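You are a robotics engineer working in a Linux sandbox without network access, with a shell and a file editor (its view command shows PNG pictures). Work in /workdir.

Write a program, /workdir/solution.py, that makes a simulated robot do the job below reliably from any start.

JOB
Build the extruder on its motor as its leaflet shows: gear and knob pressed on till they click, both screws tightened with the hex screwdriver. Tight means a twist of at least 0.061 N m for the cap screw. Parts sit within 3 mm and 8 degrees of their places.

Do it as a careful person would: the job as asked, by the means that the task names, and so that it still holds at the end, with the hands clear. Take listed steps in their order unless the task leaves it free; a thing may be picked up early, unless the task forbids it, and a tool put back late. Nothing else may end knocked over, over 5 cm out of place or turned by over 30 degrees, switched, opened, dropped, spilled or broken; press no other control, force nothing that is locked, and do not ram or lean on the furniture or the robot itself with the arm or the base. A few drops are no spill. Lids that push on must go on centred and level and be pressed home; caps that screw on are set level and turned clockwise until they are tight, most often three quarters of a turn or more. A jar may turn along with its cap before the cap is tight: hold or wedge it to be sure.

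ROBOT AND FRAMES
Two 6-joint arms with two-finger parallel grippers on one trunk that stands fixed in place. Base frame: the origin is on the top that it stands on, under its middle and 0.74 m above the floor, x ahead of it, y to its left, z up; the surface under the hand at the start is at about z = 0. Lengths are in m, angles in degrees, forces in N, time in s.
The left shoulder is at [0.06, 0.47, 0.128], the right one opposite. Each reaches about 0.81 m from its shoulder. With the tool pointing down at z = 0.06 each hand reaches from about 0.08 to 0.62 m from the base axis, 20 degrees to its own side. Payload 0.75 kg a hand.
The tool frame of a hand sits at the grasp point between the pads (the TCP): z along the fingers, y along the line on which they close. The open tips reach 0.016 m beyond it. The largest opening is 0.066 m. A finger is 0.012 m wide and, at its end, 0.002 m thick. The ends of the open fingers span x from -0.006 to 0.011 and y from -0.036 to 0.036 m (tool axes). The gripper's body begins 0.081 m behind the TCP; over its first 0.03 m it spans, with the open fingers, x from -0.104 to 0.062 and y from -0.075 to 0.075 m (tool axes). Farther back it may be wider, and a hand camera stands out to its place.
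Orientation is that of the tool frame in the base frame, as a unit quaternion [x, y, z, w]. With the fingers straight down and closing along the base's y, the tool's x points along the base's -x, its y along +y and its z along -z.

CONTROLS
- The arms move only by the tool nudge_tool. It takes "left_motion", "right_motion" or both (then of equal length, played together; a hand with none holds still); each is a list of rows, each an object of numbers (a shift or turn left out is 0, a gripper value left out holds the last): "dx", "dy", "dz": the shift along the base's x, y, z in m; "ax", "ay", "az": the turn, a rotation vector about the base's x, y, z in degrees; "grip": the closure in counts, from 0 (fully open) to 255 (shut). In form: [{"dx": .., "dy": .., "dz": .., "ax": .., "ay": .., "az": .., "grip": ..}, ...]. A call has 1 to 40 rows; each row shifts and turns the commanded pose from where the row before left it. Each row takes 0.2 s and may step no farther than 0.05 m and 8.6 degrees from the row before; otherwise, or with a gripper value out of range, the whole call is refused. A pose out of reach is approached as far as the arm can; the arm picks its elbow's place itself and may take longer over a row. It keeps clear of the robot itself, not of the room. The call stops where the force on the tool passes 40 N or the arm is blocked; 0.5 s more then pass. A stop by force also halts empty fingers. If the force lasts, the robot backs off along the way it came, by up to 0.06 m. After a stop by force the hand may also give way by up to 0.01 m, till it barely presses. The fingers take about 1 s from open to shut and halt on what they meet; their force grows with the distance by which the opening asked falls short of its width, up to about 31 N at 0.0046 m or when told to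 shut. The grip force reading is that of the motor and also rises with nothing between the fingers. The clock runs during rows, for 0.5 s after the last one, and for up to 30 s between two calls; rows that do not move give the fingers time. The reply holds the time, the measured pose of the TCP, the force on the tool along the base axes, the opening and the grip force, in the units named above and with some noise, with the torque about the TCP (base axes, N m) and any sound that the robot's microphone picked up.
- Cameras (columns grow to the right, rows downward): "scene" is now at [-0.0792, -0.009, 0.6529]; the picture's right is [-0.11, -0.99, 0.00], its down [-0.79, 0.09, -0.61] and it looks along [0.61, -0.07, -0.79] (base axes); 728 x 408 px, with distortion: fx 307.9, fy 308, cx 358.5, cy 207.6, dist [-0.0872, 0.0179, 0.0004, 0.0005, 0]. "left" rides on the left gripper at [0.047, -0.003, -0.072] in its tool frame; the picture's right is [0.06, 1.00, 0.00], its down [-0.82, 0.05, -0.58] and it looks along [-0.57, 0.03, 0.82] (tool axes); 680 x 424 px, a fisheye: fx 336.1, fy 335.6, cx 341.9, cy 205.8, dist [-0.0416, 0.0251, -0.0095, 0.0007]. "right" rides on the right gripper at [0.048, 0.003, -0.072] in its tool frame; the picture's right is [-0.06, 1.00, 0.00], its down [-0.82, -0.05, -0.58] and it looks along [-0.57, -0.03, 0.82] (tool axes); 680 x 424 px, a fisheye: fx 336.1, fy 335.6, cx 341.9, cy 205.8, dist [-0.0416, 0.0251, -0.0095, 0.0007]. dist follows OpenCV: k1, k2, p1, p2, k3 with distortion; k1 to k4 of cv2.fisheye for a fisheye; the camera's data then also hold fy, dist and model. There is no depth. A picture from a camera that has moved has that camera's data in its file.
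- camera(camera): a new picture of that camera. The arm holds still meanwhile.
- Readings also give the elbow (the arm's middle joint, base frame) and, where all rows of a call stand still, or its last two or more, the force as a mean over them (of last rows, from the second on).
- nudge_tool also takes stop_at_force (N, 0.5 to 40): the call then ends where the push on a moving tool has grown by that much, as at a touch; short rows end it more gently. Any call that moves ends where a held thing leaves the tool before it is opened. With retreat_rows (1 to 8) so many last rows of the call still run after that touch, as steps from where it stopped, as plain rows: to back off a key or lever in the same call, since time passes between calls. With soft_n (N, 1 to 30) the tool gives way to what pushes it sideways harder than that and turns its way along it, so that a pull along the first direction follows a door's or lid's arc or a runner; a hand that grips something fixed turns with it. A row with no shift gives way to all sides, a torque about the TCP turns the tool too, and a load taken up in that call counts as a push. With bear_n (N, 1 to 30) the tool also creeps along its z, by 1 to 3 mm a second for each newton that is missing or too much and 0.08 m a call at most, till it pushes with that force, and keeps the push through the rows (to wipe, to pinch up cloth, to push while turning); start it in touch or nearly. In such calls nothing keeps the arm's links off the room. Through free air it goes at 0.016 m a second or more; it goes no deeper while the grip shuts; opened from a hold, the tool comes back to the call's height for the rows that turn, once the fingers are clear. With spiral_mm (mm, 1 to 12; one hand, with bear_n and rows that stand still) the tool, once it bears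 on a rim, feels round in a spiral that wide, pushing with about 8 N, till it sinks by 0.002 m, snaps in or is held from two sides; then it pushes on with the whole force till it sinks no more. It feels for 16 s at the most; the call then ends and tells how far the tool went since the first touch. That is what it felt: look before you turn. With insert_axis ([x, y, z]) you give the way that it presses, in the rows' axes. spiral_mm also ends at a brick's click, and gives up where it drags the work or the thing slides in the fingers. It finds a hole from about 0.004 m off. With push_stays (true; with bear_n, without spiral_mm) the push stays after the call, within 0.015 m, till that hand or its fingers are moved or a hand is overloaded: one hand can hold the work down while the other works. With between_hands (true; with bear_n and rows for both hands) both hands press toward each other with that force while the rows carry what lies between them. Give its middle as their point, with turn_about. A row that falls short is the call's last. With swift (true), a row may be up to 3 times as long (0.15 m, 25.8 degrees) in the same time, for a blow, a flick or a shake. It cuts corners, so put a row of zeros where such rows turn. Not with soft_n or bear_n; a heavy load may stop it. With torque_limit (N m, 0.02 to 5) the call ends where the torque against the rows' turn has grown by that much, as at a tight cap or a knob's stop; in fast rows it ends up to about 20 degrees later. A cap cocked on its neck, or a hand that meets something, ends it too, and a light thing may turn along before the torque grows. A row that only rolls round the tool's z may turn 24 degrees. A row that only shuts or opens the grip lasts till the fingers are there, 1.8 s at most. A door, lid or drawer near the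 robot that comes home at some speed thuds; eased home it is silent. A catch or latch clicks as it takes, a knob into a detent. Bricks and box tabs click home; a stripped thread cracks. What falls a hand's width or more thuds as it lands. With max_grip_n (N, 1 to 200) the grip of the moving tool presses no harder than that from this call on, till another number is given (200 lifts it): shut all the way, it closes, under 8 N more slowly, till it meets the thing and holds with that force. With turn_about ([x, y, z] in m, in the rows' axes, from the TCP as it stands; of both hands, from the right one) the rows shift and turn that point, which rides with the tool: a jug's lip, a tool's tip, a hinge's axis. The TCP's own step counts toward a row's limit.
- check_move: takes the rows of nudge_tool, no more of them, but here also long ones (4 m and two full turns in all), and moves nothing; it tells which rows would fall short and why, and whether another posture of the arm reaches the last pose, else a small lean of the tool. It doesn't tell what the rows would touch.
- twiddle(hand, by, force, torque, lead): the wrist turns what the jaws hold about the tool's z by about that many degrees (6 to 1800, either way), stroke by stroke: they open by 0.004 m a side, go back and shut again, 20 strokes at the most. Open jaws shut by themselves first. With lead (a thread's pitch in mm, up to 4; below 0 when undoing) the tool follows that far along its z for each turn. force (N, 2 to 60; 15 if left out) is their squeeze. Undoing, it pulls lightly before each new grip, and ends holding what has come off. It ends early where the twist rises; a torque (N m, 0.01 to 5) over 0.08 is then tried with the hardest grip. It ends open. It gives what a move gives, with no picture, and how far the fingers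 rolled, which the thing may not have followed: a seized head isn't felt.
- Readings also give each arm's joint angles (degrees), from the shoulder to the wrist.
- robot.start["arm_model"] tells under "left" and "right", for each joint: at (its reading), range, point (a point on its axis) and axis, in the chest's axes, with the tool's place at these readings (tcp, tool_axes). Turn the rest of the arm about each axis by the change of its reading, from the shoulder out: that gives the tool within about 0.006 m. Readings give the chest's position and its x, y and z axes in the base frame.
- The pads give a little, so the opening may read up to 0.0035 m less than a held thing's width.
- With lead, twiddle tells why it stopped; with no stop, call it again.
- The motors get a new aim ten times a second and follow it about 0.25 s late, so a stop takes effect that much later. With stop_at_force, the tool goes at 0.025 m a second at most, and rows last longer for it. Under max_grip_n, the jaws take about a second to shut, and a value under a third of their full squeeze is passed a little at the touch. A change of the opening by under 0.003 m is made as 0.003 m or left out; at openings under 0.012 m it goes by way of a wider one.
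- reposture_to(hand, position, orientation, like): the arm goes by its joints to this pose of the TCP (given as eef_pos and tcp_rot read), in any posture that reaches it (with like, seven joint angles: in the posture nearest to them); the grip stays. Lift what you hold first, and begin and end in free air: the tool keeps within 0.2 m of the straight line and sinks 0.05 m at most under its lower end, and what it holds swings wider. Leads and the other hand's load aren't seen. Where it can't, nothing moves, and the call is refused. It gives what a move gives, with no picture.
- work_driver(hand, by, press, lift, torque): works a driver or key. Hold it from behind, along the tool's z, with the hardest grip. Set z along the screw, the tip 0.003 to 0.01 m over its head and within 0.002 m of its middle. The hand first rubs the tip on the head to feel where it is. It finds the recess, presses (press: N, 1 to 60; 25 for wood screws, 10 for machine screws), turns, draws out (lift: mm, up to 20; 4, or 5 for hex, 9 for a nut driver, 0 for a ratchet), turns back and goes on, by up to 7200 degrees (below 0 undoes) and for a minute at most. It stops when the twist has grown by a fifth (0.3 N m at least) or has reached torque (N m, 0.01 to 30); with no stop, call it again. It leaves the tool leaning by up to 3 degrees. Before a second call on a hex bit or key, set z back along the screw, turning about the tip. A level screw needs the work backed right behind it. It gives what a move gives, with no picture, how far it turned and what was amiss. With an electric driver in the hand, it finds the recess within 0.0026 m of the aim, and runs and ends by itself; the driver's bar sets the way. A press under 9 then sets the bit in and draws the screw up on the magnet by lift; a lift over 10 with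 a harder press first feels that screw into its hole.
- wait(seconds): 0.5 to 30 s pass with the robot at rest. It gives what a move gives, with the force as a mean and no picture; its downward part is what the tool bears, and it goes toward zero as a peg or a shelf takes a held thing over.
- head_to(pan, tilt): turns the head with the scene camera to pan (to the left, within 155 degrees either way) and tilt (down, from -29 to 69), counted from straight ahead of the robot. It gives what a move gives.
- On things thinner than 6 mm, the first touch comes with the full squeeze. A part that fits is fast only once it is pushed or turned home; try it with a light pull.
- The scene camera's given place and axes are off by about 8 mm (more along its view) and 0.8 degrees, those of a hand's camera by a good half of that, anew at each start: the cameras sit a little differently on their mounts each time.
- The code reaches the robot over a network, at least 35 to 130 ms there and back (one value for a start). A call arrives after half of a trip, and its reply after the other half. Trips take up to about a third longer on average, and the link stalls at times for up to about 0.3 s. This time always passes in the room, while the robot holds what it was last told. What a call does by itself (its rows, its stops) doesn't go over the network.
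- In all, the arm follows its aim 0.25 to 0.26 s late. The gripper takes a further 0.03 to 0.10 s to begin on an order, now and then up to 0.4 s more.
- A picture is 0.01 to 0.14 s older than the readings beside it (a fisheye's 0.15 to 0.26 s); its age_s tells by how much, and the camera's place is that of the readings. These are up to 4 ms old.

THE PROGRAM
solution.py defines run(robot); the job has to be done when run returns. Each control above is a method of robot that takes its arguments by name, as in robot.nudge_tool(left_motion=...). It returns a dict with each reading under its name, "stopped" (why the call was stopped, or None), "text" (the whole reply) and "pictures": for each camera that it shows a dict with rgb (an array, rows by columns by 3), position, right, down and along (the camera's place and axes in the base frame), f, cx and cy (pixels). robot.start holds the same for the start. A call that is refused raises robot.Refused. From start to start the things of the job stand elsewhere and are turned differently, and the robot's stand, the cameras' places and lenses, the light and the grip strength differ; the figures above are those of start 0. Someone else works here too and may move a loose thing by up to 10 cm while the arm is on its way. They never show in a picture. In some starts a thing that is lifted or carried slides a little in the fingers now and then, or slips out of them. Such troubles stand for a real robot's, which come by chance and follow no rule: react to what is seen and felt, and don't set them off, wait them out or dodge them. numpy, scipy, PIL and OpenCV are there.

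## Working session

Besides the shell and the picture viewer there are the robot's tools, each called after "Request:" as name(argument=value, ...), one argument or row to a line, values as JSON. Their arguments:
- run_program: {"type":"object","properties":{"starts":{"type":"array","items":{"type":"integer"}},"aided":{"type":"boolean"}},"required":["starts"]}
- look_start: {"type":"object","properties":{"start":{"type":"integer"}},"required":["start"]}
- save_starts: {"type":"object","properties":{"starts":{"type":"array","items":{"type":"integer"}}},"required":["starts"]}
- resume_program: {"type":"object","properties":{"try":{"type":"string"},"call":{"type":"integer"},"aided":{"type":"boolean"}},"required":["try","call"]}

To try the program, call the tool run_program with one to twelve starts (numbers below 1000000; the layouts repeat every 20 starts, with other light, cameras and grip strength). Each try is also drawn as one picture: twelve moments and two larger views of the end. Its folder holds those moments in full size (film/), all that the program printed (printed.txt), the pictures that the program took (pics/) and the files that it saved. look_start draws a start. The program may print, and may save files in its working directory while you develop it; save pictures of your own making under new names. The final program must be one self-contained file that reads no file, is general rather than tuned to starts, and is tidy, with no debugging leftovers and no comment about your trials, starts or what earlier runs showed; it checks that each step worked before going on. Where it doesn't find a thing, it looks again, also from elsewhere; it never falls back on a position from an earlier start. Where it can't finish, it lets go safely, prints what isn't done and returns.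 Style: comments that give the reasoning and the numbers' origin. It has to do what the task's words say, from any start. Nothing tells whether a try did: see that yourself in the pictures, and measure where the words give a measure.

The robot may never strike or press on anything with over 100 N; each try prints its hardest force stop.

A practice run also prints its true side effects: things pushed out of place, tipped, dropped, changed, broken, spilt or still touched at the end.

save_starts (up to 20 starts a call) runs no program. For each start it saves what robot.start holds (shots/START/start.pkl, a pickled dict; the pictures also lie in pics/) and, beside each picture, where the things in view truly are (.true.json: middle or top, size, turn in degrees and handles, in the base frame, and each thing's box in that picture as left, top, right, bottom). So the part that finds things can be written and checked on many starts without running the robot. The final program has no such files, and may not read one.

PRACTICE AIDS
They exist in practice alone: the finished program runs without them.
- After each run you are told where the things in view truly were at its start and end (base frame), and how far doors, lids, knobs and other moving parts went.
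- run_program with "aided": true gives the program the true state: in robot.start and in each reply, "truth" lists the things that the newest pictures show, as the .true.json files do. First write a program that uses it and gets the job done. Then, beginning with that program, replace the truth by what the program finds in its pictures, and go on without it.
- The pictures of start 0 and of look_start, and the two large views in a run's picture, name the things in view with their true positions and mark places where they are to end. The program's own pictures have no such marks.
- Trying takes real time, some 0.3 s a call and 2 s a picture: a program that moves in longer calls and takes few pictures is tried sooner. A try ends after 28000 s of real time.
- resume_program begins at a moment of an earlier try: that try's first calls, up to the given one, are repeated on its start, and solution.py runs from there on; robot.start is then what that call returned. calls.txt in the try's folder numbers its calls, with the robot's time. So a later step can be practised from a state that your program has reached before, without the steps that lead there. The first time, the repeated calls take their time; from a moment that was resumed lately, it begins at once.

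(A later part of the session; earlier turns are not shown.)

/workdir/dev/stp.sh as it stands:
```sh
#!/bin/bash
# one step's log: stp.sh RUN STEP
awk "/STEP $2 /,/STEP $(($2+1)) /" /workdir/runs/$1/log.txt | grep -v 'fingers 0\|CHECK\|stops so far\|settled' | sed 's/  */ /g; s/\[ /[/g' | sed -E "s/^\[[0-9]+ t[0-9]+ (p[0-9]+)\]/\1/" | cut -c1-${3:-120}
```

```bash
cd /workdir; cat src/80_build.py
```

```text
# ---------------------------------------------------------------------------------------------
# The job
# ---------------------------------------------------------------------------------------------

RECESS, PITCH, TRAVEL = 2.6, 0.68, 3.5      # how deep the bit sinks into a head, the thread's pitch, a screw's way down
# The wrist's stroke: five faces of the hexagon and its backlash, so that the bit fits again after turning back.
FIRST_ROLL, LAST_ROLL = -145.0, 163.0
TIGHT = 0.14      # N m: the 0.061 asked for, the wrist's friction of 0.02, and a margin for the reading's noise
PUSH = 8.0        # N, to keep the bit in the recess


def head_of(screw):
    return moved(screw.at, (0, 0, 35))


class Builder(Handler):
    # Pressing and lining up

    def reach_for(self, point, yaws, width, depth=0.0):
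        """Brings the best suited hand over that point. Gives the arm and its fingertips' pose in the motor's frame."""
        cost, arm, tips = cheapest((self.awkward(arm, raised(self.motor.at @ tips, 4), width) + (lean / 13) ** 2, arm, tips)
                                   for arm, yaw, lean in product(self.arms, yaws, (0, 12, -12, 24, -24))
                                   for tips in [hand_pose(point, yaw, lean) @ pose((0, 0, depth))])
        if cost == np.inf:
            raise Setback('neither hand can get at the motor')
        self.travel(arm, arm.tips, raised(self.motor.at @ tips, 45))
        return arm, tips

    def press(self, part):
        """Pushes on the part's top with the fingertips either side of the shaft, till it clicks."""
        arm, tips = self.reach_for((0, 0, part.seat[2, 3] + part.shape.corners[:, 2].max()), range(0, 360, 15), 11.5)
        for force in (22, 26, 30):
            arm.open_to(OPEN)
            self.observe(arm, self.marks() + [part])
            note('before press', twist_of(part.local))
            arm.open_to(11.5)
            arm.settle(arm.tips, raised(self.motor.at @ tips, 22), 0.8)
            arm.heard.clear()
            self.lower(arm, arm.tips, (self.motor.at @ tips)[2, 3] + 1)
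            arm.read(self.robot.nudge_tool(**{arm.hand + '_motion': [{}] * 8}, bear_n=force, insert_axis=[0, 0, -1]))
            note('pressed', force, twist_of(inverse(self.motor.at @ tips) @ arm.tips.at), arm.force, arm.heard)
            arm.back_off(45)
            self.jostle()
            if any(word in sound for sound in map(str, arm.heard) for word in ('snap', 'click')):
                part.put(part.base, part.seat, part.play)
                return
        raise Setback(f'the {part.name} does not click')

    def squeeze(self, parts, point, yaw, width, good):
        """Shuts the fingers on the parts, centred on where they belong, till they are seen to lie well."""
        arm, tips = self.reach_for(point, (yaw, yaw + 180), width + 30, 5)
        arm.open_to(min(width + 30, OPEN))
        for count in range(4):
            seen = self.observe(arm, self.marks())
            note('squeeze?', [twist_of(p.local)[[0, 1, 5]] for p in parts], [p.name for p in seen])
            if count and good():
                return
            arm.move(arm.tips, raised(self.motor.at @ tips, 20))
            arm.settle(arm.tips, raised(self.motor.at @ tips, 17), 1.0)
            arm.move(arm.tips, self.motor.at @ tips, 4)
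            arm.settle(arm.tips, self.motor.at @ tips, 0.45, 5)
            arm.open_to(width - 2.5)
            note('squeezed', arm.width, twist_of(inverse(self.motor.at @ tips) @ arm.tips.at))
            arm.open_to(min(width + 30, OPEN))
            arm.rise(45)
            for part in parts:
                part.put(part.base, part.seat, part.play)
        raise Setback(f'the {parts[-1].name} does not stay straight')

    def straighten_lever(self, within=2.2):
        good = lambda: abs(yaw_of(self.lever.local) - yaw_of(self.lever.seat)) < within
        if not good():
            self.squeeze([self.lever], moved(self.lever.seat, (0, 59, 10)), 90, 11.9, good)

    def square_up(self):
        """Body and cover are equally wide, so one squeeze across both lines up their screw holes, which
        are 0.75 mm wider all round than the screws. Once a screw is in, it keeps them so."""
        holes, parts = np.array([(-HOLE, HOLE, 0), (-HOLE, -HOLE, 0)]), [self.body, self.cover]
        if not self.screws[0].seated or self.screws[1].parent is not self.holder:
            self.squeeze(parts, (-14, 0, WALL - 3), 0, 58.8, lambda: max(length((moved(part.local, holes) - holes)[:, :2]).max() for part in parts) < 0.8)

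    # The screwdriver

    @staticmethod
    def axial(arm, height):
        """A hold across the driver's handle that has its shank on the wrist's axis."""
        return Hold(0.0, arm, hand_pose((0, 0, height), 90, 0) @ arm.tips.local, TIPS[2, 3], 23.7)

    def sideways(self, arm):
        """Holds low on the handle, with the camera on top, which leave the rest to a hand from above."""
        return [holding(arm, self.driver.pinches[0], 0, lean) for lean in self.driver.leans]

    def working(self, hold, screw):
        """The cost of working on the screw with this hold, and the driver's pose on it."""
        away = screw.at[:3, 3] - SHOULDERS[hold.arm.hand]
        at = upright(*head_of(screw), np.degrees(np.arctan2(away[1], away[0])) - yaw_of(hold.tips @ DOWN))
        return strain(hold.arm.hand, at @ hold.tips @ inverse(TIPS)), at

    def hand_over(self, side, upper):
        """Passes the driver between these two holds, low over a free spot. The hand at the side comes
        first and stands still; the upper one does the lining up, and leaves first."""
        driver, down = self.driver, upper.arm.load is not None
        beside = cKDTree(moved(side.tips, hand_points(side.width + 14)))
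        gap = lambda tips: min(beside.query(moved(raised(tips, z), hand_points(upper.width + 14)))[0].min() for z in (0, 10, 20))
        options = []
        for tips in [upper.tips] if down else sorted((turned @ upper.tips for turned in driver.turns()), key=gap)[-2:]:
            for spot, height, yaw in product(FREE_SPOTS, (20, 60, 100), range(0, 360, 20)):
                at = upright(*spot, height, yaw)
                # Each wrist keeps to its own side of the driver.
                if -(at @ side.tips)[1, 2] * np.sign(SHOULDERS[side.arm.hand][1]) > 0.5:
                    options.append((strain(side.arm.hand, at @ side.tips @ inverse(TIPS)) + strain(upper.arm.hand, at @ tips @ inverse(TIPS)), at, tips))
        cost, at, tips = cheapest((self.awkward(side.arm, at @ side.tips, OPEN, [driver]) + self.awkward(upper.arm, at @ tips, OPEN, [driver], 80), at, tips)
                                  for _, at, tips in sorted(options, key=lambda option: option[0])[:200])
        if cost == np.inf:
            raise Setback('there is no room to pass the driver from hand to hand')
        note('MEET', cost, gap(tips), twist_of(at), yaw_of(at @ side.tips @ DOWN), yaw_of(at @ tips @ DOWN))
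        self.travel(side.arm, side.arm.tips, at @ side.tips)
        side.arm.tool.loosen((1.5, 1.5, 1.5, 2, 2, 2))      # the arm wasn't measured in postures like this one
        if down:
            goal = lambda height: raised(side.arm.tips.at @ inverse(side.tips), height)
            side.arm.open_to(OPEN)
            self.travel(upper.arm, driver, goal(SIDE + 25), alone=False)
            for height in (45, 0, 0):
                self.observe(upper.arm, [])
                upper.arm.move(driver, goal(height + 5))
                upper.arm.settle(driver, goal(height), 1.2)
                if driver not in self.observe(side.arm, [driver]) and height == 0:
                    raise Setback('the driver is not between the fingers')
            self.grasp(driver, side)
            upper.arm.rise(70)
        else:
            self.observe(side.arm, [])
            self.take(driver, upper._replace(tips=tips))
            upper.arm.rise(SIDE)
            upper.arm.grip.loosen((0, 0, 3, 0, 0, 0))      # from above, the handle's height is hard to judge
        self.park(upper.arm)

    def tip(self, arm):
        """The driver's tip in the frame of the tool, about whose z the wrist turns it."""
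        return (inverse(arm.tool.at) @ self.driver.at)[:3, 3]

    def off_axis(self, arm):
        return length(self.tip(arm)[:2])

    def held_well(self, arm, within):
        """Whether the tip is so near the wrist's axis, and 12 mm of the pads are still on the handle's flats."""
        return self.off_axis(arm) < within and (inverse(self.driver.at) @ arm.tips.at)[2, 3] < 123

    def wield(self, screw):
        """Gets the driver straight into a hand that can work on the screw. If that hand can't reach
        the holder, the other one hands it over."""
        driver, arm = self.driver, self.carrier(self.driver)
        if arm and self.held_well(arm, 3) and self.working(self.present_hold(arm), screw)[0] < np.inf:
            return arm
        self.stow()
        self.find(driver)
        holds = [self.axial(arm, DEEP) for arm in self.arms]
        direct = self.taking(driver, [hold._replace(cost=self.working(hold, screw)[0]) for hold in holds], driver.at)
        note('WIELD', direct.cost, direct.arm.hand)
        if direct.cost < np.inf:
            return self.take(driver, direct)
        cost, upper = cheapest((self.working(hold, screw)[0], hold) for hold in (self.axial(arm, SHALLOW) for arm in self.arms))
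        if cost == np.inf:
            raise Unfinished('the screw is out of reach for the driver')
        helper = next(arm for arm in self.arms if arm is not upper.arm)
        self.take(driver, self.taking(driver, self.sideways(helper), driver.at))
        self.hand_over(self.present_hold(helper), upper)
        return upper.arm

    def stow(self):
        """Stands the driver in its holder again."""
        arm = self.carrier(self.driver)
        if not arm and self.driver.parent is not self.holder:
            arm = self.fetch(self.driver)
        if arm and self.putting(self.driver, self.present_hold(arm))[0] == np.inf:
            helper = next(other for other in self.arms if other is not arm)
            side = self.taking(self.driver, self.sideways(helper), self.holder.at @ self.driver.seat)
            self.hand_over(side, self.present_hold(arm))
            arm = helper
        if arm:
            self.insert(arm)

    def tighten(self, screw):
        """Drives the screw stroke by stroke: the wrist turns back with the bit clear of the head, sets it
        in and turns it as far as it can. So the bit can be lined up by sight for each stroke."""
        arm, aim, misses = self.wield(screw), np.zeros(3), 0
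        self.travel(arm, self.driver, raised(self.working(self.present_hold(arm), screw)[1], 30))
        self.watch_driver(arm, screw)
        datum = self.touch_cover(arm, screw)
        for _ in range(40):
            arm.poise(self.tip(arm), head_of(screw), (15, 11, 8))
            view = self.watch_driver(arm, screw)
            if abs(self.reckoned(arm) - datum - self.driver.at[2, 3]) > 3.5:
                raise Setback('the driver is not at the height that it was felt to be')
            self.learn_height(self.driver, self.reckoned(arm) - datum, 0.2)
            self.sight_tip(view, arm, screw)
            # After a miss the next tries spread out evenly round the aim, like a sunflower's seeds.
            self.land(arm, head_of(screw) + aim + turn((0, 0, 137.5 * misses))[0] * 0.6 * np.sqrt(misses))
            found, tight = self.drive(arm, screw)
            misses, aim = (misses + 1, aim) if found is None else (0, aim + 0.4 * (found - aim) * (1, 1, 0))
            note('stroke', _, 'miss', misses, 'axis', self.off_axis(arm), 'aim', aim[:2], 'z', screw.local[2, 3] - THREAD)
            arm.poise(self.tip(arm) * (0, 0, 1), head_of(screw), (3, 8, 15))
            if tight:
                return arm.rise(25)
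            if misses in (4, 8):
                datum = self.touch_cover(arm, screw)
            elif misses == 12:
                self.stow()      # to be taken afresh
                raise Setback('the bit does not find the recess')
            else:
                self.turn_back(arm)
        raise Setback('the screw does not get tight')

    def watch_driver(self, arm, screw):
        """Measures driver and screw, and gives the picture. The driver pivots between the pads under
        a newton or two at its tip."""
        arm.grip.loosen((0.2, 0.03, 0.2, 0.1, 1.0, 0.1))
        view = self.look(arm)
        if self.driver not in self.observe(arm, self.marks() + [screw], view) or not self.held_well(arm, 5):
            arm.rise(30)
            self.stow()
            raise Setback('the driver has shifted too far in the fingers')
        return view

    def sight_tip(self, view, arm, screw):
        """The handle's edges tell little of how the driver has pivoted. Its bright tip does, where the
        dark head is right behind it: the tip's rim lies where the brightness falls most."""
        at = inverse(view.camera.at) @ self.driver.at
        sight, shifts = unit(inverse(at)[:3, 3]), np.arange(-3, 3.05, 0.1)
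        out = unit(sight * (1, 1, 0))
        rim = np.array([turn((0, 0, angle)) @ out for angle in range(-50, 51, 25)])
        inside, outside = (view.colours(view.project(moved(at, np.outer(shifts, out)[:, None] + radius * rim))).mean((1, 2)) for radius in (1.1, 2.7))
        best = np.argmax(inside - outside)
        astray = length(np.cross(moved(inverse(self.driver.at), head_of(screw)), sight))
        note('  tip', shifts[best], inside[best] / outside[best], 'astray', astray, 'hover', self.bit_from(screw)[2])
        if inside[best] > 1.4 * outside[best] and astray < 3.4:
            across = np.r_[unit(out - (out @ sight) * sight), 0, 0, 0] / 0.15
            arm.grip.loosen((0, 0, 0, 0, 1.0, 0))
            self.world.learn(self.driver, view.camera, Fit(at @ pose(shifts[best] * out), information=np.outer(across, across)), 0.0)

    @staticmethod
    def reckoned(arm):
        """The bit's height, but for a constant. The joints tell it far better than the camera, which
        looks down along the driver."""
        return tool_at(arm.hand, arm.joints)[2, 3] + arm.slid

    @staticmethod
    def turn_back(arm):
        arm.anchor()
        arm.roll(FIRST_ROLL - arm.command[5])

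    def land(self, arm, point):
        """Sets the bit on the point and leans on it. The joints come to rest some 0.7 mm astray by chance,
        so it may take a few tries."""
        for count in range(8):
            miss = arm.poise(self.tip(arm), point, (7, 7, 4, 2, 0))
            if length((self.driver.at[:3, 3] - point)[:2]) < 0.6 + 0.1 * count:
                break
            arm.lead = arm.lead + 0.25 * miss
        note('  landed', count + 1, self.driver.at[:3, 3] - point, 'lead', arm.lead)
        arm.poise(self.tip(arm), point - (0, 0, RECESS), (0, 0), PUSH)

    def touch_cover(self, arm, screw):
        """Sets the bit on the cover beside the screw. Gives by how much its height is reckoned too high."""
        spot = moved(self.motor.at, (-HOLE, 0.5 * screw.seat[1, 3], LID))
        arm.poise(self.tip(arm), spot, (30,))
        self.turn_back(arm)
        self.watch_driver(arm, screw)
        arm.poise(self.tip(arm), spot, (25, 19, 13))
        self.land(arm, spot)
        arm.rest(0.5)
        datum = self.reckoned(arm) - LID
        note('  touched', self.driver.at[:3, 3] - spot, arm.force)
        arm.grip.loosen((0, 0, 3, 0, 0, 0))
        self.learn_height(self.driver, LID, 0.2)
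        arm.poise(self.tip(arm), spot, (3, 12, 24))
        return datum

    def bit_from(self, screw):
        return self.driver.at[:3, 3] - head_of(screw)

    def feel_for_recess(self, arm, screw):
        """Turns the bit on the head, by a face of the hexagon and a half at the most, till it has dropped
        in. If it drops much deeper than the recess is, it has gone over the head's edge."""
        for _ in range(6):
            off = self.bit_from(screw)
            note('  feel', off, arm.torque, arm.force[2])
            if length(off[:2]) > 3.2 or off[2] < -RECESS - 1.8:
                return False
            if off[2] < -0.55 * RECESS:
                return True
            arm.roll(18, 9.1, torque_limit=0.08)
        return False

    def drive(self, arm, screw):
        """One stroke, from the bit's landing on the head to the end of the wrist's range. Gives where
        the bit dropped in, or None if it didn't, and whether the screw is tight."""
        start, found, tight = arm.joints[5], np.array([0, 0, -RECESS]), False
        try:
            if not self.feel_for_recess(arm, screw):
                return None, False
            start, found = arm.joints[5], self.bit_from(screw)
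            # With the wrist's axis over the screw, a driver that has turned between the pads comes straight again.
            arm.poise(self.tip(arm) * (0, 0, 1), head_of(screw) - (0, 0, RECESS), push=PUSH)
            arm.roll(LAST_ROLL - arm.command[5], 12, torque_limit=0.06)
        except Setback as stop:
            if 'torque' not in str(stop):
                raise
            # The twist grows by 0.0065 N m a degree once the head is down.
            while not tight and arm.command[5] < LAST_ROLL:
                arm.roll(5, 2.6)
                tight = arm.torque > TIGHT - 0.03 and arm.mean_torque() > TIGHT
                note('  twist', arm.joints[5], arm.torque, tight, self.bit_from(screw))
            # It would hold the bit fast in the recess.
            arm.roll(-4)
        sunk = THREAD - screw.local[2, 3] - (found[2] + RECESS) / 2 + PITCH * (arm.joints[5] - start) / 360
        screw.put(self.motor, raised(screw.seat, -np.clip(sunk, 0, TRAVEL + 0.5)), (0.15, 0.15, 0.4, 0.2, 0.2, 0))
        if tight and sunk < TRAVEL / 2:
            raise Setback('the screw binds before its head is down')
        return found, tight

    # The whole

    def steps(self):
        """In the leaflet's order. What goes in after the lever only fits if the lever lies straight."""
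        put = lambda part, prepare=None: (f'put in the {part.name}', partial(self.install, part, prepare))
        press = lambda part: (f'press the {part.name} on', partial(self.press, part))
        straight = self.straighten_lever
        return [('find the motor', self.survey), put(self.body), put(self.bush), put(self.lever), put(self.spring, straight),
                put(self.gear, straight), press(self.gear), put(self.bearing, straight), put(self.cover, straight),
                *(put(screw, self.square_up) for screw in self.screws),
                *(('tighten a screw', partial(self.tighten, screw)) for screw in self.screws),
                ('put the driver back', self.stow), put(self.knob), press(self.knob), ('straighten the lever', partial(straight, 4.5))]

    def recover(self):
        """Gets the hands up and clear, the higher one first."""
        for arm in sorted(self.arms, key=lambda arm: -arm.chain.at[2, 3]):
            if arm.tips.at[2, 3] < 240:
                arm.rise(60)

    def attempt(self, name, step):
        for count in range(12):
            try:
                if count:
                    self.recover()
                return step()
            except (Setback, self.robot.Refused) as setback:
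                print(f'Trying again to {name}: {setback}')
                note('SETBACK', name, setback)
        raise Unfinished(f'could not {name}')

    def withdraw(self):
        """Puts down what the hands hold, and parks them."""
        for arm in self.arms:
            for step in [self.stow] * (arm.load is self.driver) + [partial(self.set_down, arm)]:
                with suppress(Unfinished):
                    self.attempt('let go', lambda: arm.load and step())
        for arm in self.arms:
            with suppress(Unfinished):
                self.attempt('park', partial(self.park, arm))


def run(robot):
    builder = Builder(robot)
    steps = builder.steps()
    try:
        while steps:
            builder.attempt(*steps[0])
            steps.pop(0)
        print('The extruder is built.')
    except Unfinished as reason:
        print(f'Giving up: {reason}. Not done: {", ".join(name for name, _ in steps)}.')
    builder.withdraw()
```

```bash
cd /workdir; cat src/60_cell.py
```

```text
# ---------------------------------------------------------------------------------------------
# The work place: looking at things and getting about between them
# ---------------------------------------------------------------------------------------------

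ROUND = 15      # a round part looks the same at any yaw; holds on it are tried in these steps
SLIDE = (0.8, 0.1, 0.8, 0.3, 7.0, 0.3)      # how a part may slide between the pads,
SWING = (6.0, 0.3, 6.0, 0.5, 38.0, 0.5)     # and how at the worst


class Thing(Frame):
    """Something on the table, which looks the same after each period of yaw. A fit must score the
    least to count, which is about two thirds of what the thing scores in a close picture. Its heart
    is the middle of its coloured bulk. It is upset once it may have tumbled."""

    def __init__(self, cell, name, shape, colour, least, period=360):
        super().__init__(cell.world, None, np.eye(4), np.zeros(6))
        self.name, self.shape, self.colour, self.least, self.period = name, shape, colour, least, period
        self.known, self.seated, self.upset, self.heart = False, False, False, shape.middle
        cell.things.append(self)

    def lying(self, spot, yaw, rest):
        """Its pose on the table with its heart over the spot, tipped by the rest's turn."""
        tipped = upright(0, 0, 0, yaw) @ pose(rotation=turn(rest))
        low = 0.0 if not np.any(rest) and self.shape is not SPRING else moved(tipped, self.shape.corners)[:, 2].min()
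        return pose((*(spot - moved(tipped, self.heart)[:2]), -low)) @ tipped

    def lay(self, spot, spread, yaw=0.0, yaw_spread=90.0, rest=(0, 0, 0)):
        """Supposes it to lie so."""
        self.put(None, self.lying(spot, yaw, rest), np.zeros(6))
        slopes = carried(pose(self.heart, self.local[:3, :3].T))
        level = (0.4, 1.5, 1.5) if np.any(rest) else (0.05, 0.1, 0.1)
        self.world.cov[self.slot, self.slot] = slopes @ np.diag(np.square([spread, spread, *level, yaw_spread])) @ slopes.T

    def shown_by(self, fit):
        return fit.score >= self.least and fit.count >= 25

    def forget(self):
        self.put(None, np.eye(4), np.zeros(6))
        self.known = self.seated = False


def hand_pose(point, yaw, lean):
    """Fingers down, then leant towards the hand's camera, which at yaw 0 is on the side of -x."""
    return upright(*point, yaw) @ pose(rotation=turn((0, -lean, 0))) @ DOWN


def spaced(extent, step):
    """Values a step apart that come within half a step of anything up to that extent from zero."""
    count = int(round(extent / step))
    return np.arange(-count, count + 1) * step


class Cell:
    def __init__(self, robot):
        self.robot, self.world, self.things = robot, World(), []
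        self.arms = [Arm(robot, self.world, hand) for hand in ('right', 'left')]
        self.head = Frame(self.world, None, np.eye(4), np.zeros(6))
        self.eye = Frame(self.world, self.head, np.eye(4), (6, 6, 9, 0.7, 0.7, 0.7))
        self.scene = self.distances = None

    def known(self):
        """The things whose places are known, but for those in a hand."""
        return [thing for thing in self.things if thing.known and all(thing is not arm.load for arm in self.arms)]

    # Looking

    def look(self, arm):
        view = arm.picture()
        arm.mask_fingers(view)
        return view

    def look_down(self):
        """A picture of the whole work area from the head, with the arms out of the way."""
        for arm in self.arms:
            self.park(arm)
        self.robot.head_to(pan=0, tilt=66)
        self.robot.wait(seconds=0.5)
        self.scene = View(self.robot.camera(camera='scene')['pictures']['scene'], self.eye)
        self.head.local = self.scene.told

    def map_obstacles(self):
        self.distances = Chart(self.scene, self.known()).distances()

    def paint(self, view, thing):
        """The thing's colour in the picture, scaled so that it sums to 1 over a silhouette full of it.
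        Grey is no guide, as shadows have it too."""
        if thing.colour is GREY:
            return None
        at, like = inverse(view.camera.at) @ thing.at, likeness(view.tint(), thing.colour)
        if thing.shape is SCREW:
            # Dark patches that are wider than a screw say nothing for it or against it.
            size = int(10 * view.focal[0] / length(moved(at, SCREW.middle))) | 1
            like[cv2.morphologyEx(np.uint8(like > -0.5), cv2.MORPH_OPEN, np.ones((size, size), np.uint8)) > 0] = 0
        return like * view.free / np.float32(max(np.sum(view.silhouette(thing.shape, at) & view.free), 30))

    def search(self, view, thing, paint=None, screens=(), shifts=(0,)):
        """Fits the thing to the picture, trying as widely as its pose is in doubt, at these shifts along its z."""
        into = inverse(view.camera.at)
        expected, shape = into @ thing.at, thing.shape
        sight = unit(moved(expected, shape.middle))
        others = [(other.shape, into @ other.at) for other in self.things if other.known and other is not thing
                  and length(np.cross(moved(into @ other.at, other.shape.middle), sight)) < other.shape.radius + shape.radius]
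        others += [(screen, into @ at) for screen, at in screens]
        points, pixels, _, _ = view.outline(shape, expected, others)
        if len(points) < 8:
            return Fit(expected)
        middle = points.mean(0)
        sight, about = moved(expected, middle), carried(pose(-middle))
        doubt = self.world.doubt(thing, view.camera) + 0.04 * np.eye(6)
        doubt[:3, :3] += np.outer(*[shape.blur * inverse(expected)[:3, 3]] * 2) * (not thing.seated)
        centred, along = about @ doubt @ about.T, unit(sight) @ expected[:3, :3]
        deep = np.sqrt(along @ centred[:3, :3] @ along)
        reach = 2.5 * view.focal[0] / length(sight) * np.sqrt(np.trace(centred[:3, :3]) - deep ** 2)
        spin = np.diag([1.0, 1.0, float(thing.period > ROUND)])
        variances, axes = np.linalg.eigh(spin @ doubt[3:, 3:] @ spin)
        changed = lambda change: expected @ pose(middle) @ twist(change) @ pose(-middle)

        def tries(way, extent):
            # The fit pulls in from some 3 pixels off, so the starts lie 6 pixels apart.
            shift = view.project(moved(changed(way), points)) - pixels
            return np.outer(spaced(extent, 6 / length(shift - shift.mean(0)).max()), way)

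        ways = [tries(np.r_[0, 0, 0, axis], min(2 * np.sqrt(abs(variance)), thing.period / 2 if abs(axis[2]) > 0.9 else 180))
                for variance, axis in zip(variances, axes.T)] + [tries(np.r_[along, 0, 0, 0], 2 * deep)]
        starts = [changed(sum(changes)) @ pose((0, 0, z)) for changes in product(*ways) for z in shifts]
        return view.find(shape, starts, np.linalg.inv(doubt), reach, others, paint)

    def learn(self, view, thing, fit):
        """Takes in the fit if the picture bears it out."""
        if thing.shown_by(fit):
            self.world.learn(thing, view.camera, fit, thing.shape.blur)
        return thing.shown_by(fit)

    def measure(self, view, thing):
        """Learns the thing's pose from the picture. A seated part that isn't where it was may have been
        turned on its pin, and is sought more widely."""
        fit = self.search(view, thing, None if thing.seated else self.paint(view, thing))
        if thing.seated and fit.score < thing.least and fit.count >= 25:
            before = self.world.cov.copy()
            thing.loosen(np.multiply(thing.play, (1.5, 1.5, 1, 1, 1, 5)))
            fit = self.search(view, thing)
            if fit.score < thing.least + 0.1:
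                self.world.cov = before
                return False
        return self.learn(view, thing, fit)

    def measure_load(self, view, arm):
        """Learns how the part lies in the fingers. If it fits worse than it did, and much better in
        another pose, it has slid, most likely downwards. Bare metal mirrors what is round it, and
        white lies in the hand's shadow, so those colours don't count."""
        part, screens = arm.load, [(finger_solids(arm.held + 2.5), arm.tips.at)]
        paint = 0.4 * self.paint(view, part) if part.shape in (BODY, LEVER, SCREW, KNOB, DRIVER) else None
        view, down = view.unmasked(), np.r_[arm.grip.at[2, :3] * (1, 0, 1), 0, 0, 0]
        fit = self.search(view, part, paint, screens)
        for wider, margin in ((SLIDE, 0.1), (SWING, 0.2)):
            if part.shown_by(fit) and arm.last_fit and fit.merit() > arm.last_fit.merit() - 0.1:
                break
            before = self.world.cov.copy()
            if part.shape is DRIVER and wider is SWING:
                # Its long handle can't swing far between the pads, but it can slide a long way.
                other, margin = self.search(view, part, paint, screens, range(-33, 0, 3)), 0.1
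                arm.grip.loosen(SLIDE, 15 * down)
            else:
                arm.grip.loosen(wider, 2.5 * down)
                other = self.search(view, part, paint, screens)
            if part.shown_by(other) and other.merit([fit]) > fit.merit([other]) + margin:
                note('SLID', part.name, twist_of(inverse(part.at) @ view.camera.at @ other.at), fit.score, other.score)
                fit = other
            else:
                self.world.cov = before
        if not part.shown_by(fit):
            return False
        if part.shape is DRIVER and arm.last_fit:
            # From one picture to the next, its shift along its length is good to 0.2 mm.
            slide = (inverse(arm.last_fit.at) @ fit.at)[2, 3]
            if abs(slide) > 0.6:
                note('SLIDE', slide)
                part.local, arm.slid = part.local @ pose((0, 0, slide)), arm.slid + slide
        # It looks the same in every picture, so its errors don't average out: its edge points
        # count as 12, and its apparent width as good to 0.75 mm only.
        self.world.learn(part, view.camera, fit, 0.75 / part.shape.size[1], 12 / fit.count)
        arm.last_fit = fit
        return True

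    def observe(self, arm, things, view=None):
        """Learns from a picture, as a rule a new one, about these things and the one in the fingers.
        Gives those that it bore out."""
        view = view or self.look(arm)
        seen = [arm.load] if arm.load and self.measure_load(view, arm) else []
        return seen + [thing for thing in things if thing is not arm.load and self.measure(view, thing)]

    # Keeping clear

    def clearance(self, points, but=(), margins=0.0):
        """How near the points, less their margins, come to any known thing."""
        nearest, margins = 50.0, np.broadcast_to(margins, len(points))
        for thing in self.known():
            if thing not in but:
                local = moved(inverse(thing.at), points)
                near = length(local - thing.shape.middle) - margins < thing.shape.radius + nearest
                if near.any():
                    nearest = min(nearest, (thing.shape.distance(local[near]) - margins[near]).min())
        return nearest

    def room(self, points, margins=0.0):
        """How near they come to whatever else the head's last picture showed."""
        if self.distances is None:
            return 50.0
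        cells = np.clip(np.round((points - CELLS[0, 0])[:, :2] / CELL), 0, np.array(CELLS.shape[:2]) - 1).astype(int)
        return (np.maximum(self.distances[tuple(cells.T)], points[:, 2:] - LEVELS).min(1) - margins).min()

    def viewpoint(self, point, distance, yaw=0.0, lean=0.0, arms=None):
        """Brings a hand to a free pose, so far from the point, in which its camera sees the point past
        the fingertips. The yaw wished for counts from the direction in which the arm reaches."""
        options = []
        for arm in arms or self.arms:
            sight = unit(-(inverse(arm.tips.at) @ arm.camera.at)[:3, 3])
            away = np.asarray(point) - SHOULDERS[arm.hand]
            for more_yaw, other_lean, farther in product(range(-180, 180, 20), range(-20, 70, 10), (0, 50)):
                tips = hand_pose(point, np.degrees(np.arctan2(away[1], away[0])) + yaw + more_yaw, other_lean) @ pose(-(distance + farther) * sight)
                options.append((strain(arm.hand, tips @ inverse(TIPS)) + (more_yaw / 60) ** 2 + ((other_lean - lean) / 20) ** 2
                                + farther / 15 + length(away) / 200, arm, tips))
        for cost, arm, tips in sorted(options, key=lambda option: option[0]):
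            points = moved(tips, hand_points(OPEN))
            if cost < np.inf and min(self.clearance(points), self.room(points), points[:, 2].min()) > 22:
                self.travel(arm, arm.tips, tips)
                arm.open_to(OPEN)
                return arm
        return None

    def travel(self, arm, frame, goal, lowest=45.0, alone=True):
        """Up, across and down again, and no higher than it takes to clear everything, so that
        nothing could fall far. The other arm gets out of the way first."""
        for other in self.arms * alone:
            if other is not arm:
                self.park(other)
        start, points = frame.at, moved(inverse(arm.chain.at) @ arm.tips.at, hand_points(arm.width)[::3])
        if arm.load:
            points = np.r_[points, moved(inverse(arm.chain.at) @ arm.load.at, arm.load.shape.corners)]
        other = cKDTree(np.concatenate([moved(other.tips.at, hand_points(other.width)) for other in self.arms if other is not arm]))
        for height in np.arange(min(start[2, 3], goal[2, 3], 320), 330, 15):
            ends = [raised(at, max(0.0, height - at[2, 3])) for at in (start, goal)]
            first, last = (arm.joints_at(frame, at) for at in ends)
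            gap = twist_of(inverse(ends[0]) @ ends[1])
            across = [first + s * (last - first) for s in eased(max(length(gap[:3]) / 28, np.abs(last - first).max() / 7))]
            swept = [moved(tool_at(arm.hand, joints + arm.chain.errors(joints)), points) for joints in [first] + across]
            if min(at[:, 2].min() for at in swept) > lowest and all(self.clearance(at) > 14 and self.room(at) > 8 and other.query(at)[0].min() > 25 for at in swept):
                break
        up, down = (arm.line(frame, a, b, 20) if length((a - b)[:3, 3]) > 1 else [] for a, b in ((start, ends[0]), (ends[1], goal)))
        arm.lead = np.zeros(6)
        arm.follow(up + across + down)
        arm.recall()

    def park(self, arm):
        """High up at its own side, out of the other arm's way and the head's sight."""
        goal = hand_pose((200, np.sign(SHOULDERS[arm.hand][1]) * 330, 290), 0, 0)
        if length((goal - arm.tips.at)[:3, 3]) > 40:
            self.travel(arm, arm.tips, goal, lowest=100, alone=False)
```

```bash
cd /workdir; cat src/50_servo.py
```

```text
# ---------------------------------------------------------------------------------------------
# Moving an arm
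# ---------------------------------------------------------------------------------------------

WOBBLE = (0.35, 0.35, 0.35, 0.12, 0.12, 0.12)      # what the joint errors leave unexplained, anew in each posture
SLACK = np.array([0.11, 0.65, 0.5, 0.2, 0.23, 0.22])      # by friction a joint stays this far behind its command
RUN_UP = np.array([0.35, 1.0, 0.5, 0.45, 0.5, 0.6])      # enough to break each joint loose
OPEN = 66.0


class Arm:
    """One arm. Goals are true poses of a frame that rides on the hand; the joints are commanded
    past their goals by what friction holds them back, which is learnt as they move."""

    def __init__(self, robot, world, hand):
        self.robot, self.hand, self.heard = robot, hand, []
        # What it holds, how wide that is, how it last fitted a picture, and how far it has slid along its z.
        self.load, self.held, self.last_fit, self.slid = None, 0.0, None, 0.0
        self.chain = Chain(world, hand)
        self.tool = Frame(world, self.chain, np.eye(4), WOBBLE)
        self.read(robot.start)
        self.mount = inverse(self.chain.at) @ View(robot.start['pictures'][hand]).told
        self.camera, self.tips = (Frame(world, self.tool, at, np.zeros(6)) for at in (self.mount, TIPS))
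        self.grip = Frame(world, self.tips, np.eye(4), np.zeros(6))
        self.command = joints_for(hand, raised(self.chain.at, 6.5))      # at rest the tool hangs this far below it
        self.lead, self.way, self.moves = np.zeros(6), np.zeros(6), 2

    def forget(self):
        """Goes back to what the robot tells of itself, with the errors that it owns to."""
        self.chain.put(None, np.zeros(7), (1.0, 0.7, 0.7, 2.0, 2.0, 2.5, 0.2))
        self.camera.put(self.tool, self.mount, (4, 4, 7, 0.4, 0.4, 0.4))
        self.tips.put(self.tool, TIPS, (1.2, 0.6, 1.2, 0.4, 0.4, 0.4))

    def read(self, reply):
        told = {key[len(self.hand) + 1:]: value for key, value in reply.items() if key.startswith(self.hand + '_')}
        self.joints = joints_for(self.hand, pose(1000 * np.array(told['eef_pos']), Rotation.from_quat(told['tcp_rot']).as_matrix()))
        self.width, self.force = 1000 * told['width'], np.array(told.get('mean force', told['wrist_force']))
        self.torque = told['moment'][2]
        kept = np.exp(-max(0.0, np.abs(self.joints - self.chain.joints).max() - 0.2) / 6)
        self.tool.local = twist(kept * twist_of(self.tool.local))
        self.tool.fade(kept, WOBBLE)
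        self.chain.joints = self.joints
        if reply.get('heard'):
            self.heard.append(reply['heard'])
        return reply

    def check_load(self):
        if self.load and self.width < 1.5:
            lost, self.load = self.load, None
            lost.forget()
            lost.upset = True
            raise Setback(f'the {lost.name} slipped out of the fingers')

    def divided(self, start, end, turning):
        """Joint commands from the start on to the end, each within a row's limits of the one before."""
        step = twist_of(inverse(tool_at(self.hand, start)) @ tool_at(self.hand, end))
        count = int(max(length(step[:3]) / 45, length(step[3:]) / turning, np.abs(end - start).max() / turning)) + 1
        stops = np.linspace(start, end, count + 1)
        return [end] if count == 1 else [joints for a, b in zip(stops, stops[1:]) for joints in self.divided(a, b, turning)]

    def send(self, commands, turning=7.5, **limits):
        """Runs through these joint commands."""
        commands = [joints for a, b in zip([self.command] + commands, commands) for joints in self.divided(a, b, turning)]
        for first in range(0, len(commands), 40):
            poses = [tool_at(self.hand, joints) for joints in [self.command] + commands[first:first + 40]]
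            steps = [np.r_[(b - a)[:3, 3] / 1000, turn_of(b[:3, :3] @ a[:3, :3].T)] for a, b in zip(poses, poses[1:])]
            rows = [dict(zip(('dx', 'dy', 'dz', 'ax', 'ay', 'az'), step.tolist())) for step in steps]
            reply = self.read(self.robot.nudge_tool(**{self.hand + '_motion': rows}, **limits))
            if reply['stopped']:
                # A stop makes the measured pose the commanded one.
                self.command, self.moves = self.joints, 1
                self.rest(1.0)
                raise Setback(reply['stopped'])
            self.command = commands[first:first + 40][-1]
        self.check_load()

    def roll(self, angle, turning=23.0, **limits):
        """Turns the wrist alone, by so much a row."""
        self.send([self.command + (0, 0, 0, 0, 0, angle)], turning, **limits)

    def anchor(self):
        """Makes the robot's command the one that is kept here. Only then does a roll leave the other joints still."""
        at = tool_at(self.hand, self.command)
        self.read(self.robot.reposture_to(hand=self.hand, position=(at[:3, 3] / 1000).tolist(), like=np.insert(self.joints, 2, 0).tolist(),
                                          orientation=Rotation.from_matrix(at[:3, :3]).as_quat().tolist()))

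    def rest(self, seconds):
        self.read(self.robot.wait(seconds=seconds))
        self.check_load()

    def mean_torque(self):
        """The twist about the vertical; one reading of it scatters by 0.02 N m."""
        return np.mean([self.read(self.robot.wait(seconds=0.5))[self.hand + '_moment'][2] for _ in range(4)])

    def aim(self, joints, way):
        """The command that brings the joints to these readings, moving that way."""
        return joints - droop(self.hand, joints) + self.lead + way * SLACK

    def follow(self, goals):
        commands = []
        for last, goal in zip([self.joints] + goals, goals):
            self.way = np.where(np.abs(goal - last) > 0.02, np.sign(goal - last), self.way)
            commands.append(self.aim(goal, self.way))
        self.send(commands)

    def joints_at(self, frame, goal):
        """The joint readings that put the frame there; a goal too far out is met with a lean."""
        joints = joints_for(self.hand, drawn_in(self.hand, goal @ inverse(frame.at) @ self.chain.at, STRETCH + 4))
        return np.clip(joints - self.chain.errors(joints), LOWEST - 4, HIGHEST + 4)

    def line(self, frame, start, goal, step):
        """Joint readings along a straight line, slower at its ends."""
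        gap = twist_of(inverse(start) @ goal)
        return [self.joints_at(frame, between(start, goal, s)) for s in eased(max(length(gap[:3]) / step, length(gap[3:]) / 5))]

    def move(self, frame, goal, step=10.0):
        self.follow(self.line(frame, frame.at, goal, step))

    def rise(self, height, step=10.0):
        self.move(self.tips, raised(self.tips.at, height), step)

    def stroke(self, frame, goal, height):
        """Backs off by that height and comes down on the goal, every joint with a run-up from a
        fixed side, so that friction takes much the same toll each time. Gives what the joints miss."""
        end, above = (self.joints_at(frame, raised(goal, z)) for z in (0, height))
        way = np.where(end - above > -0.1, 1.0, -1.0)
        back = above - way * np.maximum(RUN_UP - np.abs(end - above), 0)
        clear = self.joints_at(frame, raised(frame.at, max(0.0, goal[2, 3] + 0.6 * height - frame.at[2, 3])))
        commands = [self.aim(clear, np.sign(clear - self.joints) * (np.abs(clear - self.joints) > 0.1))]
        commands += [self.aim(back, -way)] * 2
        commands += [self.aim(above + (end - above) * s, way) for s in np.linspace(0.1, 1, int(height / 3.5) + 2)]
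        self.way = way
        self.send(commands)
        return end - self.joints

    def settle(self, frame, goal, within, height=8.0):
        """Strokes till the frame rests that near the goal sideways. Each stroke lands some 0.5 mm
        astray by chance, so the misses are averaged and the demand is eased little by little."""
        for count in range(30):
            miss = self.stroke(frame, goal, height)
            off = (frame.at - goal)[:3, 3]
            if length(off[:2]) < within + 0.025 * count and abs(off[2]) < 1.2 + 0.02 * count:
                break
            self.lead = self.lead + miss * max(0.2, 0.9 if length(off) > 2.5 else 0.7 / (1 + count))
        note('  settled', count + 1, off)

    def sink(self, frame, depth):
        """Carries the last stroke on downwards. Gives how much the push from below grew."""
        before, start = self.force[2], self.joints_at(frame, frame.at)
        rows = int(depth / 3) + 2
        self.send([self.command + self.joints_at(frame, raised(frame.at, -depth * (i + 1) / rows)) - start for i in range(rows)])
        return self.force[2] - before

    def poise(self, tip, point, lifts=(0,), push=0.0):
        """Stands the tool upright with the tip, given in its frame, at these heights over the point in
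        turn, or pushing on it. While the wrist rolls, the other joints creep to where command and load
        balance, so only the shoulder is commanded past its friction. It is level with the work and
        lifts the tip straight up. Gives what the other joints miss."""
        level = turn((0, 0, yaw_of(self.tool.at @ DOWN))) @ DOWN[:3, :3]
        joints = self.joints_at(self.tool, pose(point - level @ tip, level))
        command, reach = joints - droop(self.hand, joints, push) + self.lead, length((point - SHOULDERS[self.hand])[:2])
        command[5] = self.command[5]
        self.send([command - np.eye(6)[1] * (np.degrees(lift / reach) + (0.55 if lift >= lifts[0] > 0 else -0.55)) for lift in lifts])
        self.way = np.zeros(6)
        return (joints - self.joints) * (1, 0, 1, 1, 1, 0)

    def recall(self):
        """After a free move, corrects the idea of the robot's command, which no reading tells."""
        self.command = self.command + (self.aim(self.joints, self.way) - self.command) / self.moves
        self.moves = min(self.moves + 1, 5)

    def back_off(self, height):
        """Goes straight up after a call that left the command in an unknown place."""
        start, rows = self.joints, int(height / 6) + 1
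        self.read(self.robot.nudge_tool(**{self.hand + '_motion': [{'dz': height / rows / 1000}] * rows}))
        self.way, self.moves = np.sign(self.joints - start) * (np.abs(self.joints - start) > 0.3), 1
        self.recall()

    def open_to(self, width):
        counts = int(np.clip(round(255 * (1 - width / OPEN)), 0, 255))
        self.read(self.robot.nudge_tool(**{self.hand + '_motion': [{'grip': counts}]}))

    def picture(self):
        self.rest(0.5)      # a picture is a quarter of a second old
        return View(self.robot.camera(camera=self.hand)['pictures'][self.hand], self.camera)

    def mask_fingers(self, view):
        outline = [FAR_END + 1.5 * (FAR - FAR_END), FAR_END, NEAR_END, OUTER_END, OUTER_END + 1.35 * (OUTER - OUTER_END)]
        path = np.concatenate([np.linspace(a, b, 8) for a, b in zip(outline, outline[1:])])
        hidden = np.zeros_like(view.free)
        for side, points in zip((1, -1), both_sides(path, self.width)):
            pixels = view.project(moved(inverse(self.camera.at) @ self.tips.at, points))
            beyond = [(view.centre[0] + side * 999, pixels[-1, 1]), (view.centre[0] + side * 999, 999), (pixels[0, 0], 999)]
            cv2.fillPoly(hidden, [np.round(np.r_[pixels, beyond]).astype(np.int32)], 1)
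        view.free[cv2.dilate(hidden, np.ones((7, 7), np.uint8)) > 0] = 0


def eased(rows):
    """Shares of a way of about so many rows, with a gentle start and end."""
    if rows < 1:
        return [1.0]
    count = int(rows) + 2
    speeds = np.minimum(np.minimum(np.arange(count) + 1, count - np.arange(count)), 2.5)
    return np.cumsum(speeds) / speeds.sum()
```

```bash
cd /workdir; dev/stp.sh 037_start67 11 150 | head -90
```

```text
p125 STEP 11 tighten a screw
p126 see holder 0.73 482 m 0.00 [-1.14 -0.23 2.48 -0.06 -0.08 -0.04] 0.0s
p126 see driver 0.55 318 m 0.76 [-1.41 -0.43 1.98 1.27 -1.94 0.23] 0.4s
p126 WIELD 0.07 right
p127 see holder 0.79 412 m 0.00 [-0.23 -0.31 2.83 -0.09 -0.02 0.07] 0.0s
p127 see driver 0.53 215 m 0.75 [-0.45 -0.22 2.52 -0.13 0.27 -0.06] 0.1s
p128 see holder 0.80 385 m 0.00 [-0.47 -0.28 2.78 -0.04 0.03 -0.02] 0.0s
p128 see driver 0.51 237 m 0.78 [-0.39 -0.2 2.06 -0.01 0.1 0.04] 0.1s
p129 see driver 0.70 266 m 0.80 [-0.11 -0.2 0.95 0.03 -0. -0.27] 0.1s
p129 took driver [0.91 0.7 0.83 -0.18 0.07 -0.06] width 23.20
p130 see driver 0.22 317 m 0.10 [-2.58 -2.32 -5.04 -0.76 1.2 -2.39] 0.8s
p130 see driver 0.21 130 m 0.19 [28.89 19.22 3.85 12.18 -19.13 0.78] 5.6s
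p130 see driver 0.44 316 m 0.20 [-0.02 -1.1 -20.55 -1.97 2.41 -3.33] 6.6s
p130 SLID driver [-0.64 -1.61 -20.51 -2.06 2.34 -3.33] 0.22 0.44
p130 held [-0.52 0.09 -3.71 0.45 3.08 0.58] 23.50
p130 INJECT driver [386.7 -241.04 82.72] hand tilt 1.96
p130 ! nudge_tool None | heard: thud
p130 SETBACK tighten a screw the driver slipped out of the fingers
p132 see driver 0.08 92 m -0.26 [-31.96 -20.96 -8.47 0.04 -0.05 -11.46] 0.9s
p132 lead driver (0, 0, 0) 0.08 0.34
p132 see driver 0.25 353 m 0.78 [-104.12 -125.33 -3.53 -1.4 -0.56 101.9 ] 3.0s
p132 lead driver (90, 0, 0) 0.25 0.93
p133 see driver 0.32 237 m -0.78 [-11.96 -4.19 -8.28 -0.01 -0.03 -18.67] 0.7s
p133 lead driver (0, 0, 0) 0.32 0.00
p133 see driver 0.15 183 m -0.15 [-33.42 -102.74 -18.11 -5.13 0.22 137.68] 13.4s
p133 lead driver (90, 0, 0) 0.15 0.00
p134 see driver 0.15 176 m -0.18 [-27.73 -27.91 -9.58 -0.02 -0.07 -7.11] 0.7s
p134 lead driver (0, 0, 0) 0.15 0.18
p134 see driver 0.05 284 m -0.08 [103.25 -117.69 -18.05 -5.39 0.35 -63.45] 13.2s
p134 lead driver (90, 0, 0) 0.05 0.39
p137 see driver 0.03 84 m -0.25 [-30.68 -20.48 -7.73 0.03 -0.04 -4.65] 0.8s
p137 lead driver (0, 0, 0) 0.03 0.34
p137 see driver 0.24 352 m 0.78 [-103.72 -125.64 -2.37 -0.82 -0.12 102.18] 2.7s
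p137 lead driver (90, 0, 0) 0.24 0.93
p142 see driver 0.01 260 m -0.64 [20.65 52.08 -8.31 -0.07 0.03 30.41] 0.8s
p142 lead driver (0, 0, 0) 0.01 0.00
p142 see driver 0.18 347 m 0.27 [-78.1 -93.27 -8.57 1.48 -1.74 89.86] 3.3s
p142 lead driver (90, 0, 0) 0.18 0.69
p144 see driver 0.08 202 m -0.27 [-38.21 -21. -11.28 0.05 -0.07 -14.28] 0.5s
p144 lead driver (0, 0, 0) 0.08 0.39
p144 see driver 0.16 393 m 0.80 [95.2 -87.06 3.79 -4.03 -5. -79.1 ] 35.6s
p144 lead driver (90, 0, 0) 0.16 0.94
p144 see driver 0.06 112 m -0.39 [-34.07 -8.55 -8.26 0.02 -0.04 -22.67] 0.9s
p144 lead driver (0, 0, 0) 0.06 0.24
p144 see driver 0.32 395 m 0.65 [-84.59 -109.97 -8.89 -0.07 -0.07 101.95] 5.5s
p144 lead driver (90, 0, 0) 0.32 0.89
p144 see driver 0.31 406 m 0.67 [-1.5 -1.7 3.44 -1.09 0.42 -0.76] 0.4s
p145 see driver 0.35 310 m 0.61 [0.39 0.48 0.63 -0.18 -0.18 0.11] 0.1s
p145 PLAN driver right 31.00 best put 12.82 lean 71.00 tilt 90.53
p145 GRAB right 4.98 (0, 0, 22) from top 92.00 tilt 1.86
p146 see driver 0.24 306 m 0.84 [0.38 -0.12 0.52 -0.13 -0.32 -0.48] 0.1s
p146 SETBACK tighten a screw the driver is not where it was
p147 see driver 0.05 102 m -0.19 [-36.83 -20.61 -10.52 0.02 -0.05 19.12] 0.8s
p147 lead driver (0, 0, 0) 0.05 0.38
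p147 see driver 0.17 378 m 0.76 [95.09 -88.46 11.94 5.01 -4.76 -80.16] 15.9s
p147 lead driver (90, 0, 0) 0.17 0.92
p149 see driver 0.08 91 m -0.25 [-33.46 -19.47 -8.55 0.04 -0.05 -11.32] 0.8s
p149 lead driver (0, 0, 0) 0.08 0.34
p149 see driver 0.24 355 m 0.77 [-103.89 -125.39 -2.2 -0.74 -0.07 102.02] 2.8s
p149 lead driver (90, 0, 0) 0.24 0.92
p150 see driver 0.07 204 m -0.34 [-14.06 49.77 -5.79 -0.03 -0. 9.61] 0.5s
p150 lead driver (0, 0, 0) 0.07 0.00
p150 see driver 0.20 171 m -0.17 [35.62 -125.1 -17.23 4.99 -0.42 174.47] 11.7s
p150 lead driver (90, 0, 0) 0.20 0.00
p151 see driver 0.14 135 m -0.10 [-24.51 -39.47 -9.51 0.01 0.02 -3.87] 0.5s
p151 lead driver (0, 0, 0) 0.14 0.21
p151 see driver 0.04 295 m -0.08 [109.35 -119.95 -17.9 -5.41 0.06 -65.47] 11.7s
p151 lead driver (90, 0, 0) 0.04 0.40
p154 see driver 0.08 95 m -0.34 [-33.35 -18.88 -7.64 0.03 -0.05 -16.37] 0.8s
p154 lead driver (0, 0, 0) 0.08 0.29
p154 see driver 0.25 354 m 0.77 [-104.18 -125.48 -2.69 -1.26 -0.41 101.96] 2.9s
p154 lead driver (90, 0, 0) 0.25 0.93
p159 see driver 0.01 282 m -0.80 [19.27 55.71 -5.76 -0.08 0.04 33.62] 0.6s
p159 lead driver (0, 0, 0) 0.01 0.00
p159 see driver 0.18 341 m 0.27 [-74.18 -92.41 -8.75 1.5 -1.92 90.13] 2.9s
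p159 lead driver (90, 0, 0) 0.18 0.69
p161 see driver 0.10 165 m -0.21 [-37.1 -21.34 -12.76 0.08 -0.13 -21.54] 0.6s
p161 lead driver (0, 0, 0) 0.10 0.41
p161 see driver 0.17 371 m 0.79 [94.73 -88.76 11.72 -0.48 -9.04 -80.39] 38.7s
p161 lead driver (90, 0, 0) 0.17 0.93
p161 see driver 0.05 108 m -0.42 [-39.61 -13.18 -8.59 0.02 -0.06 10.16] 0.7s
p161 lead driver (0, 0, 0) 0.05 0.23
p161 see driver 0.28 394 m 0.68 [-91.06 -112.66 -2.76 -1.29 0.01 101.8 ] 4.2s
p161 lead driver (90, 0, 0) 0.28 0.91
p163 see driver 0.18 158 m -0.11 [-34.37 -29.62 -6.53 0.03 -0.02 -5.24] 0.5s
p163 lead driver (0, 0, 0) 0.18 0.15
p163 see driver 0.07 183 m -0.23 [-22.22 -101.22 -16.46 -5.37 -0.32 124.71] 13.2s
p163 lead driver (90, 0, 0) 0.07 0.00
p165 see driver 0.11 66 m -0.44 [-28.2 4.74 -6.89 0.01 -0.05 -0.06] 1.0s
p165 lead driver (0, 0, 0) 0.11 0.19
```

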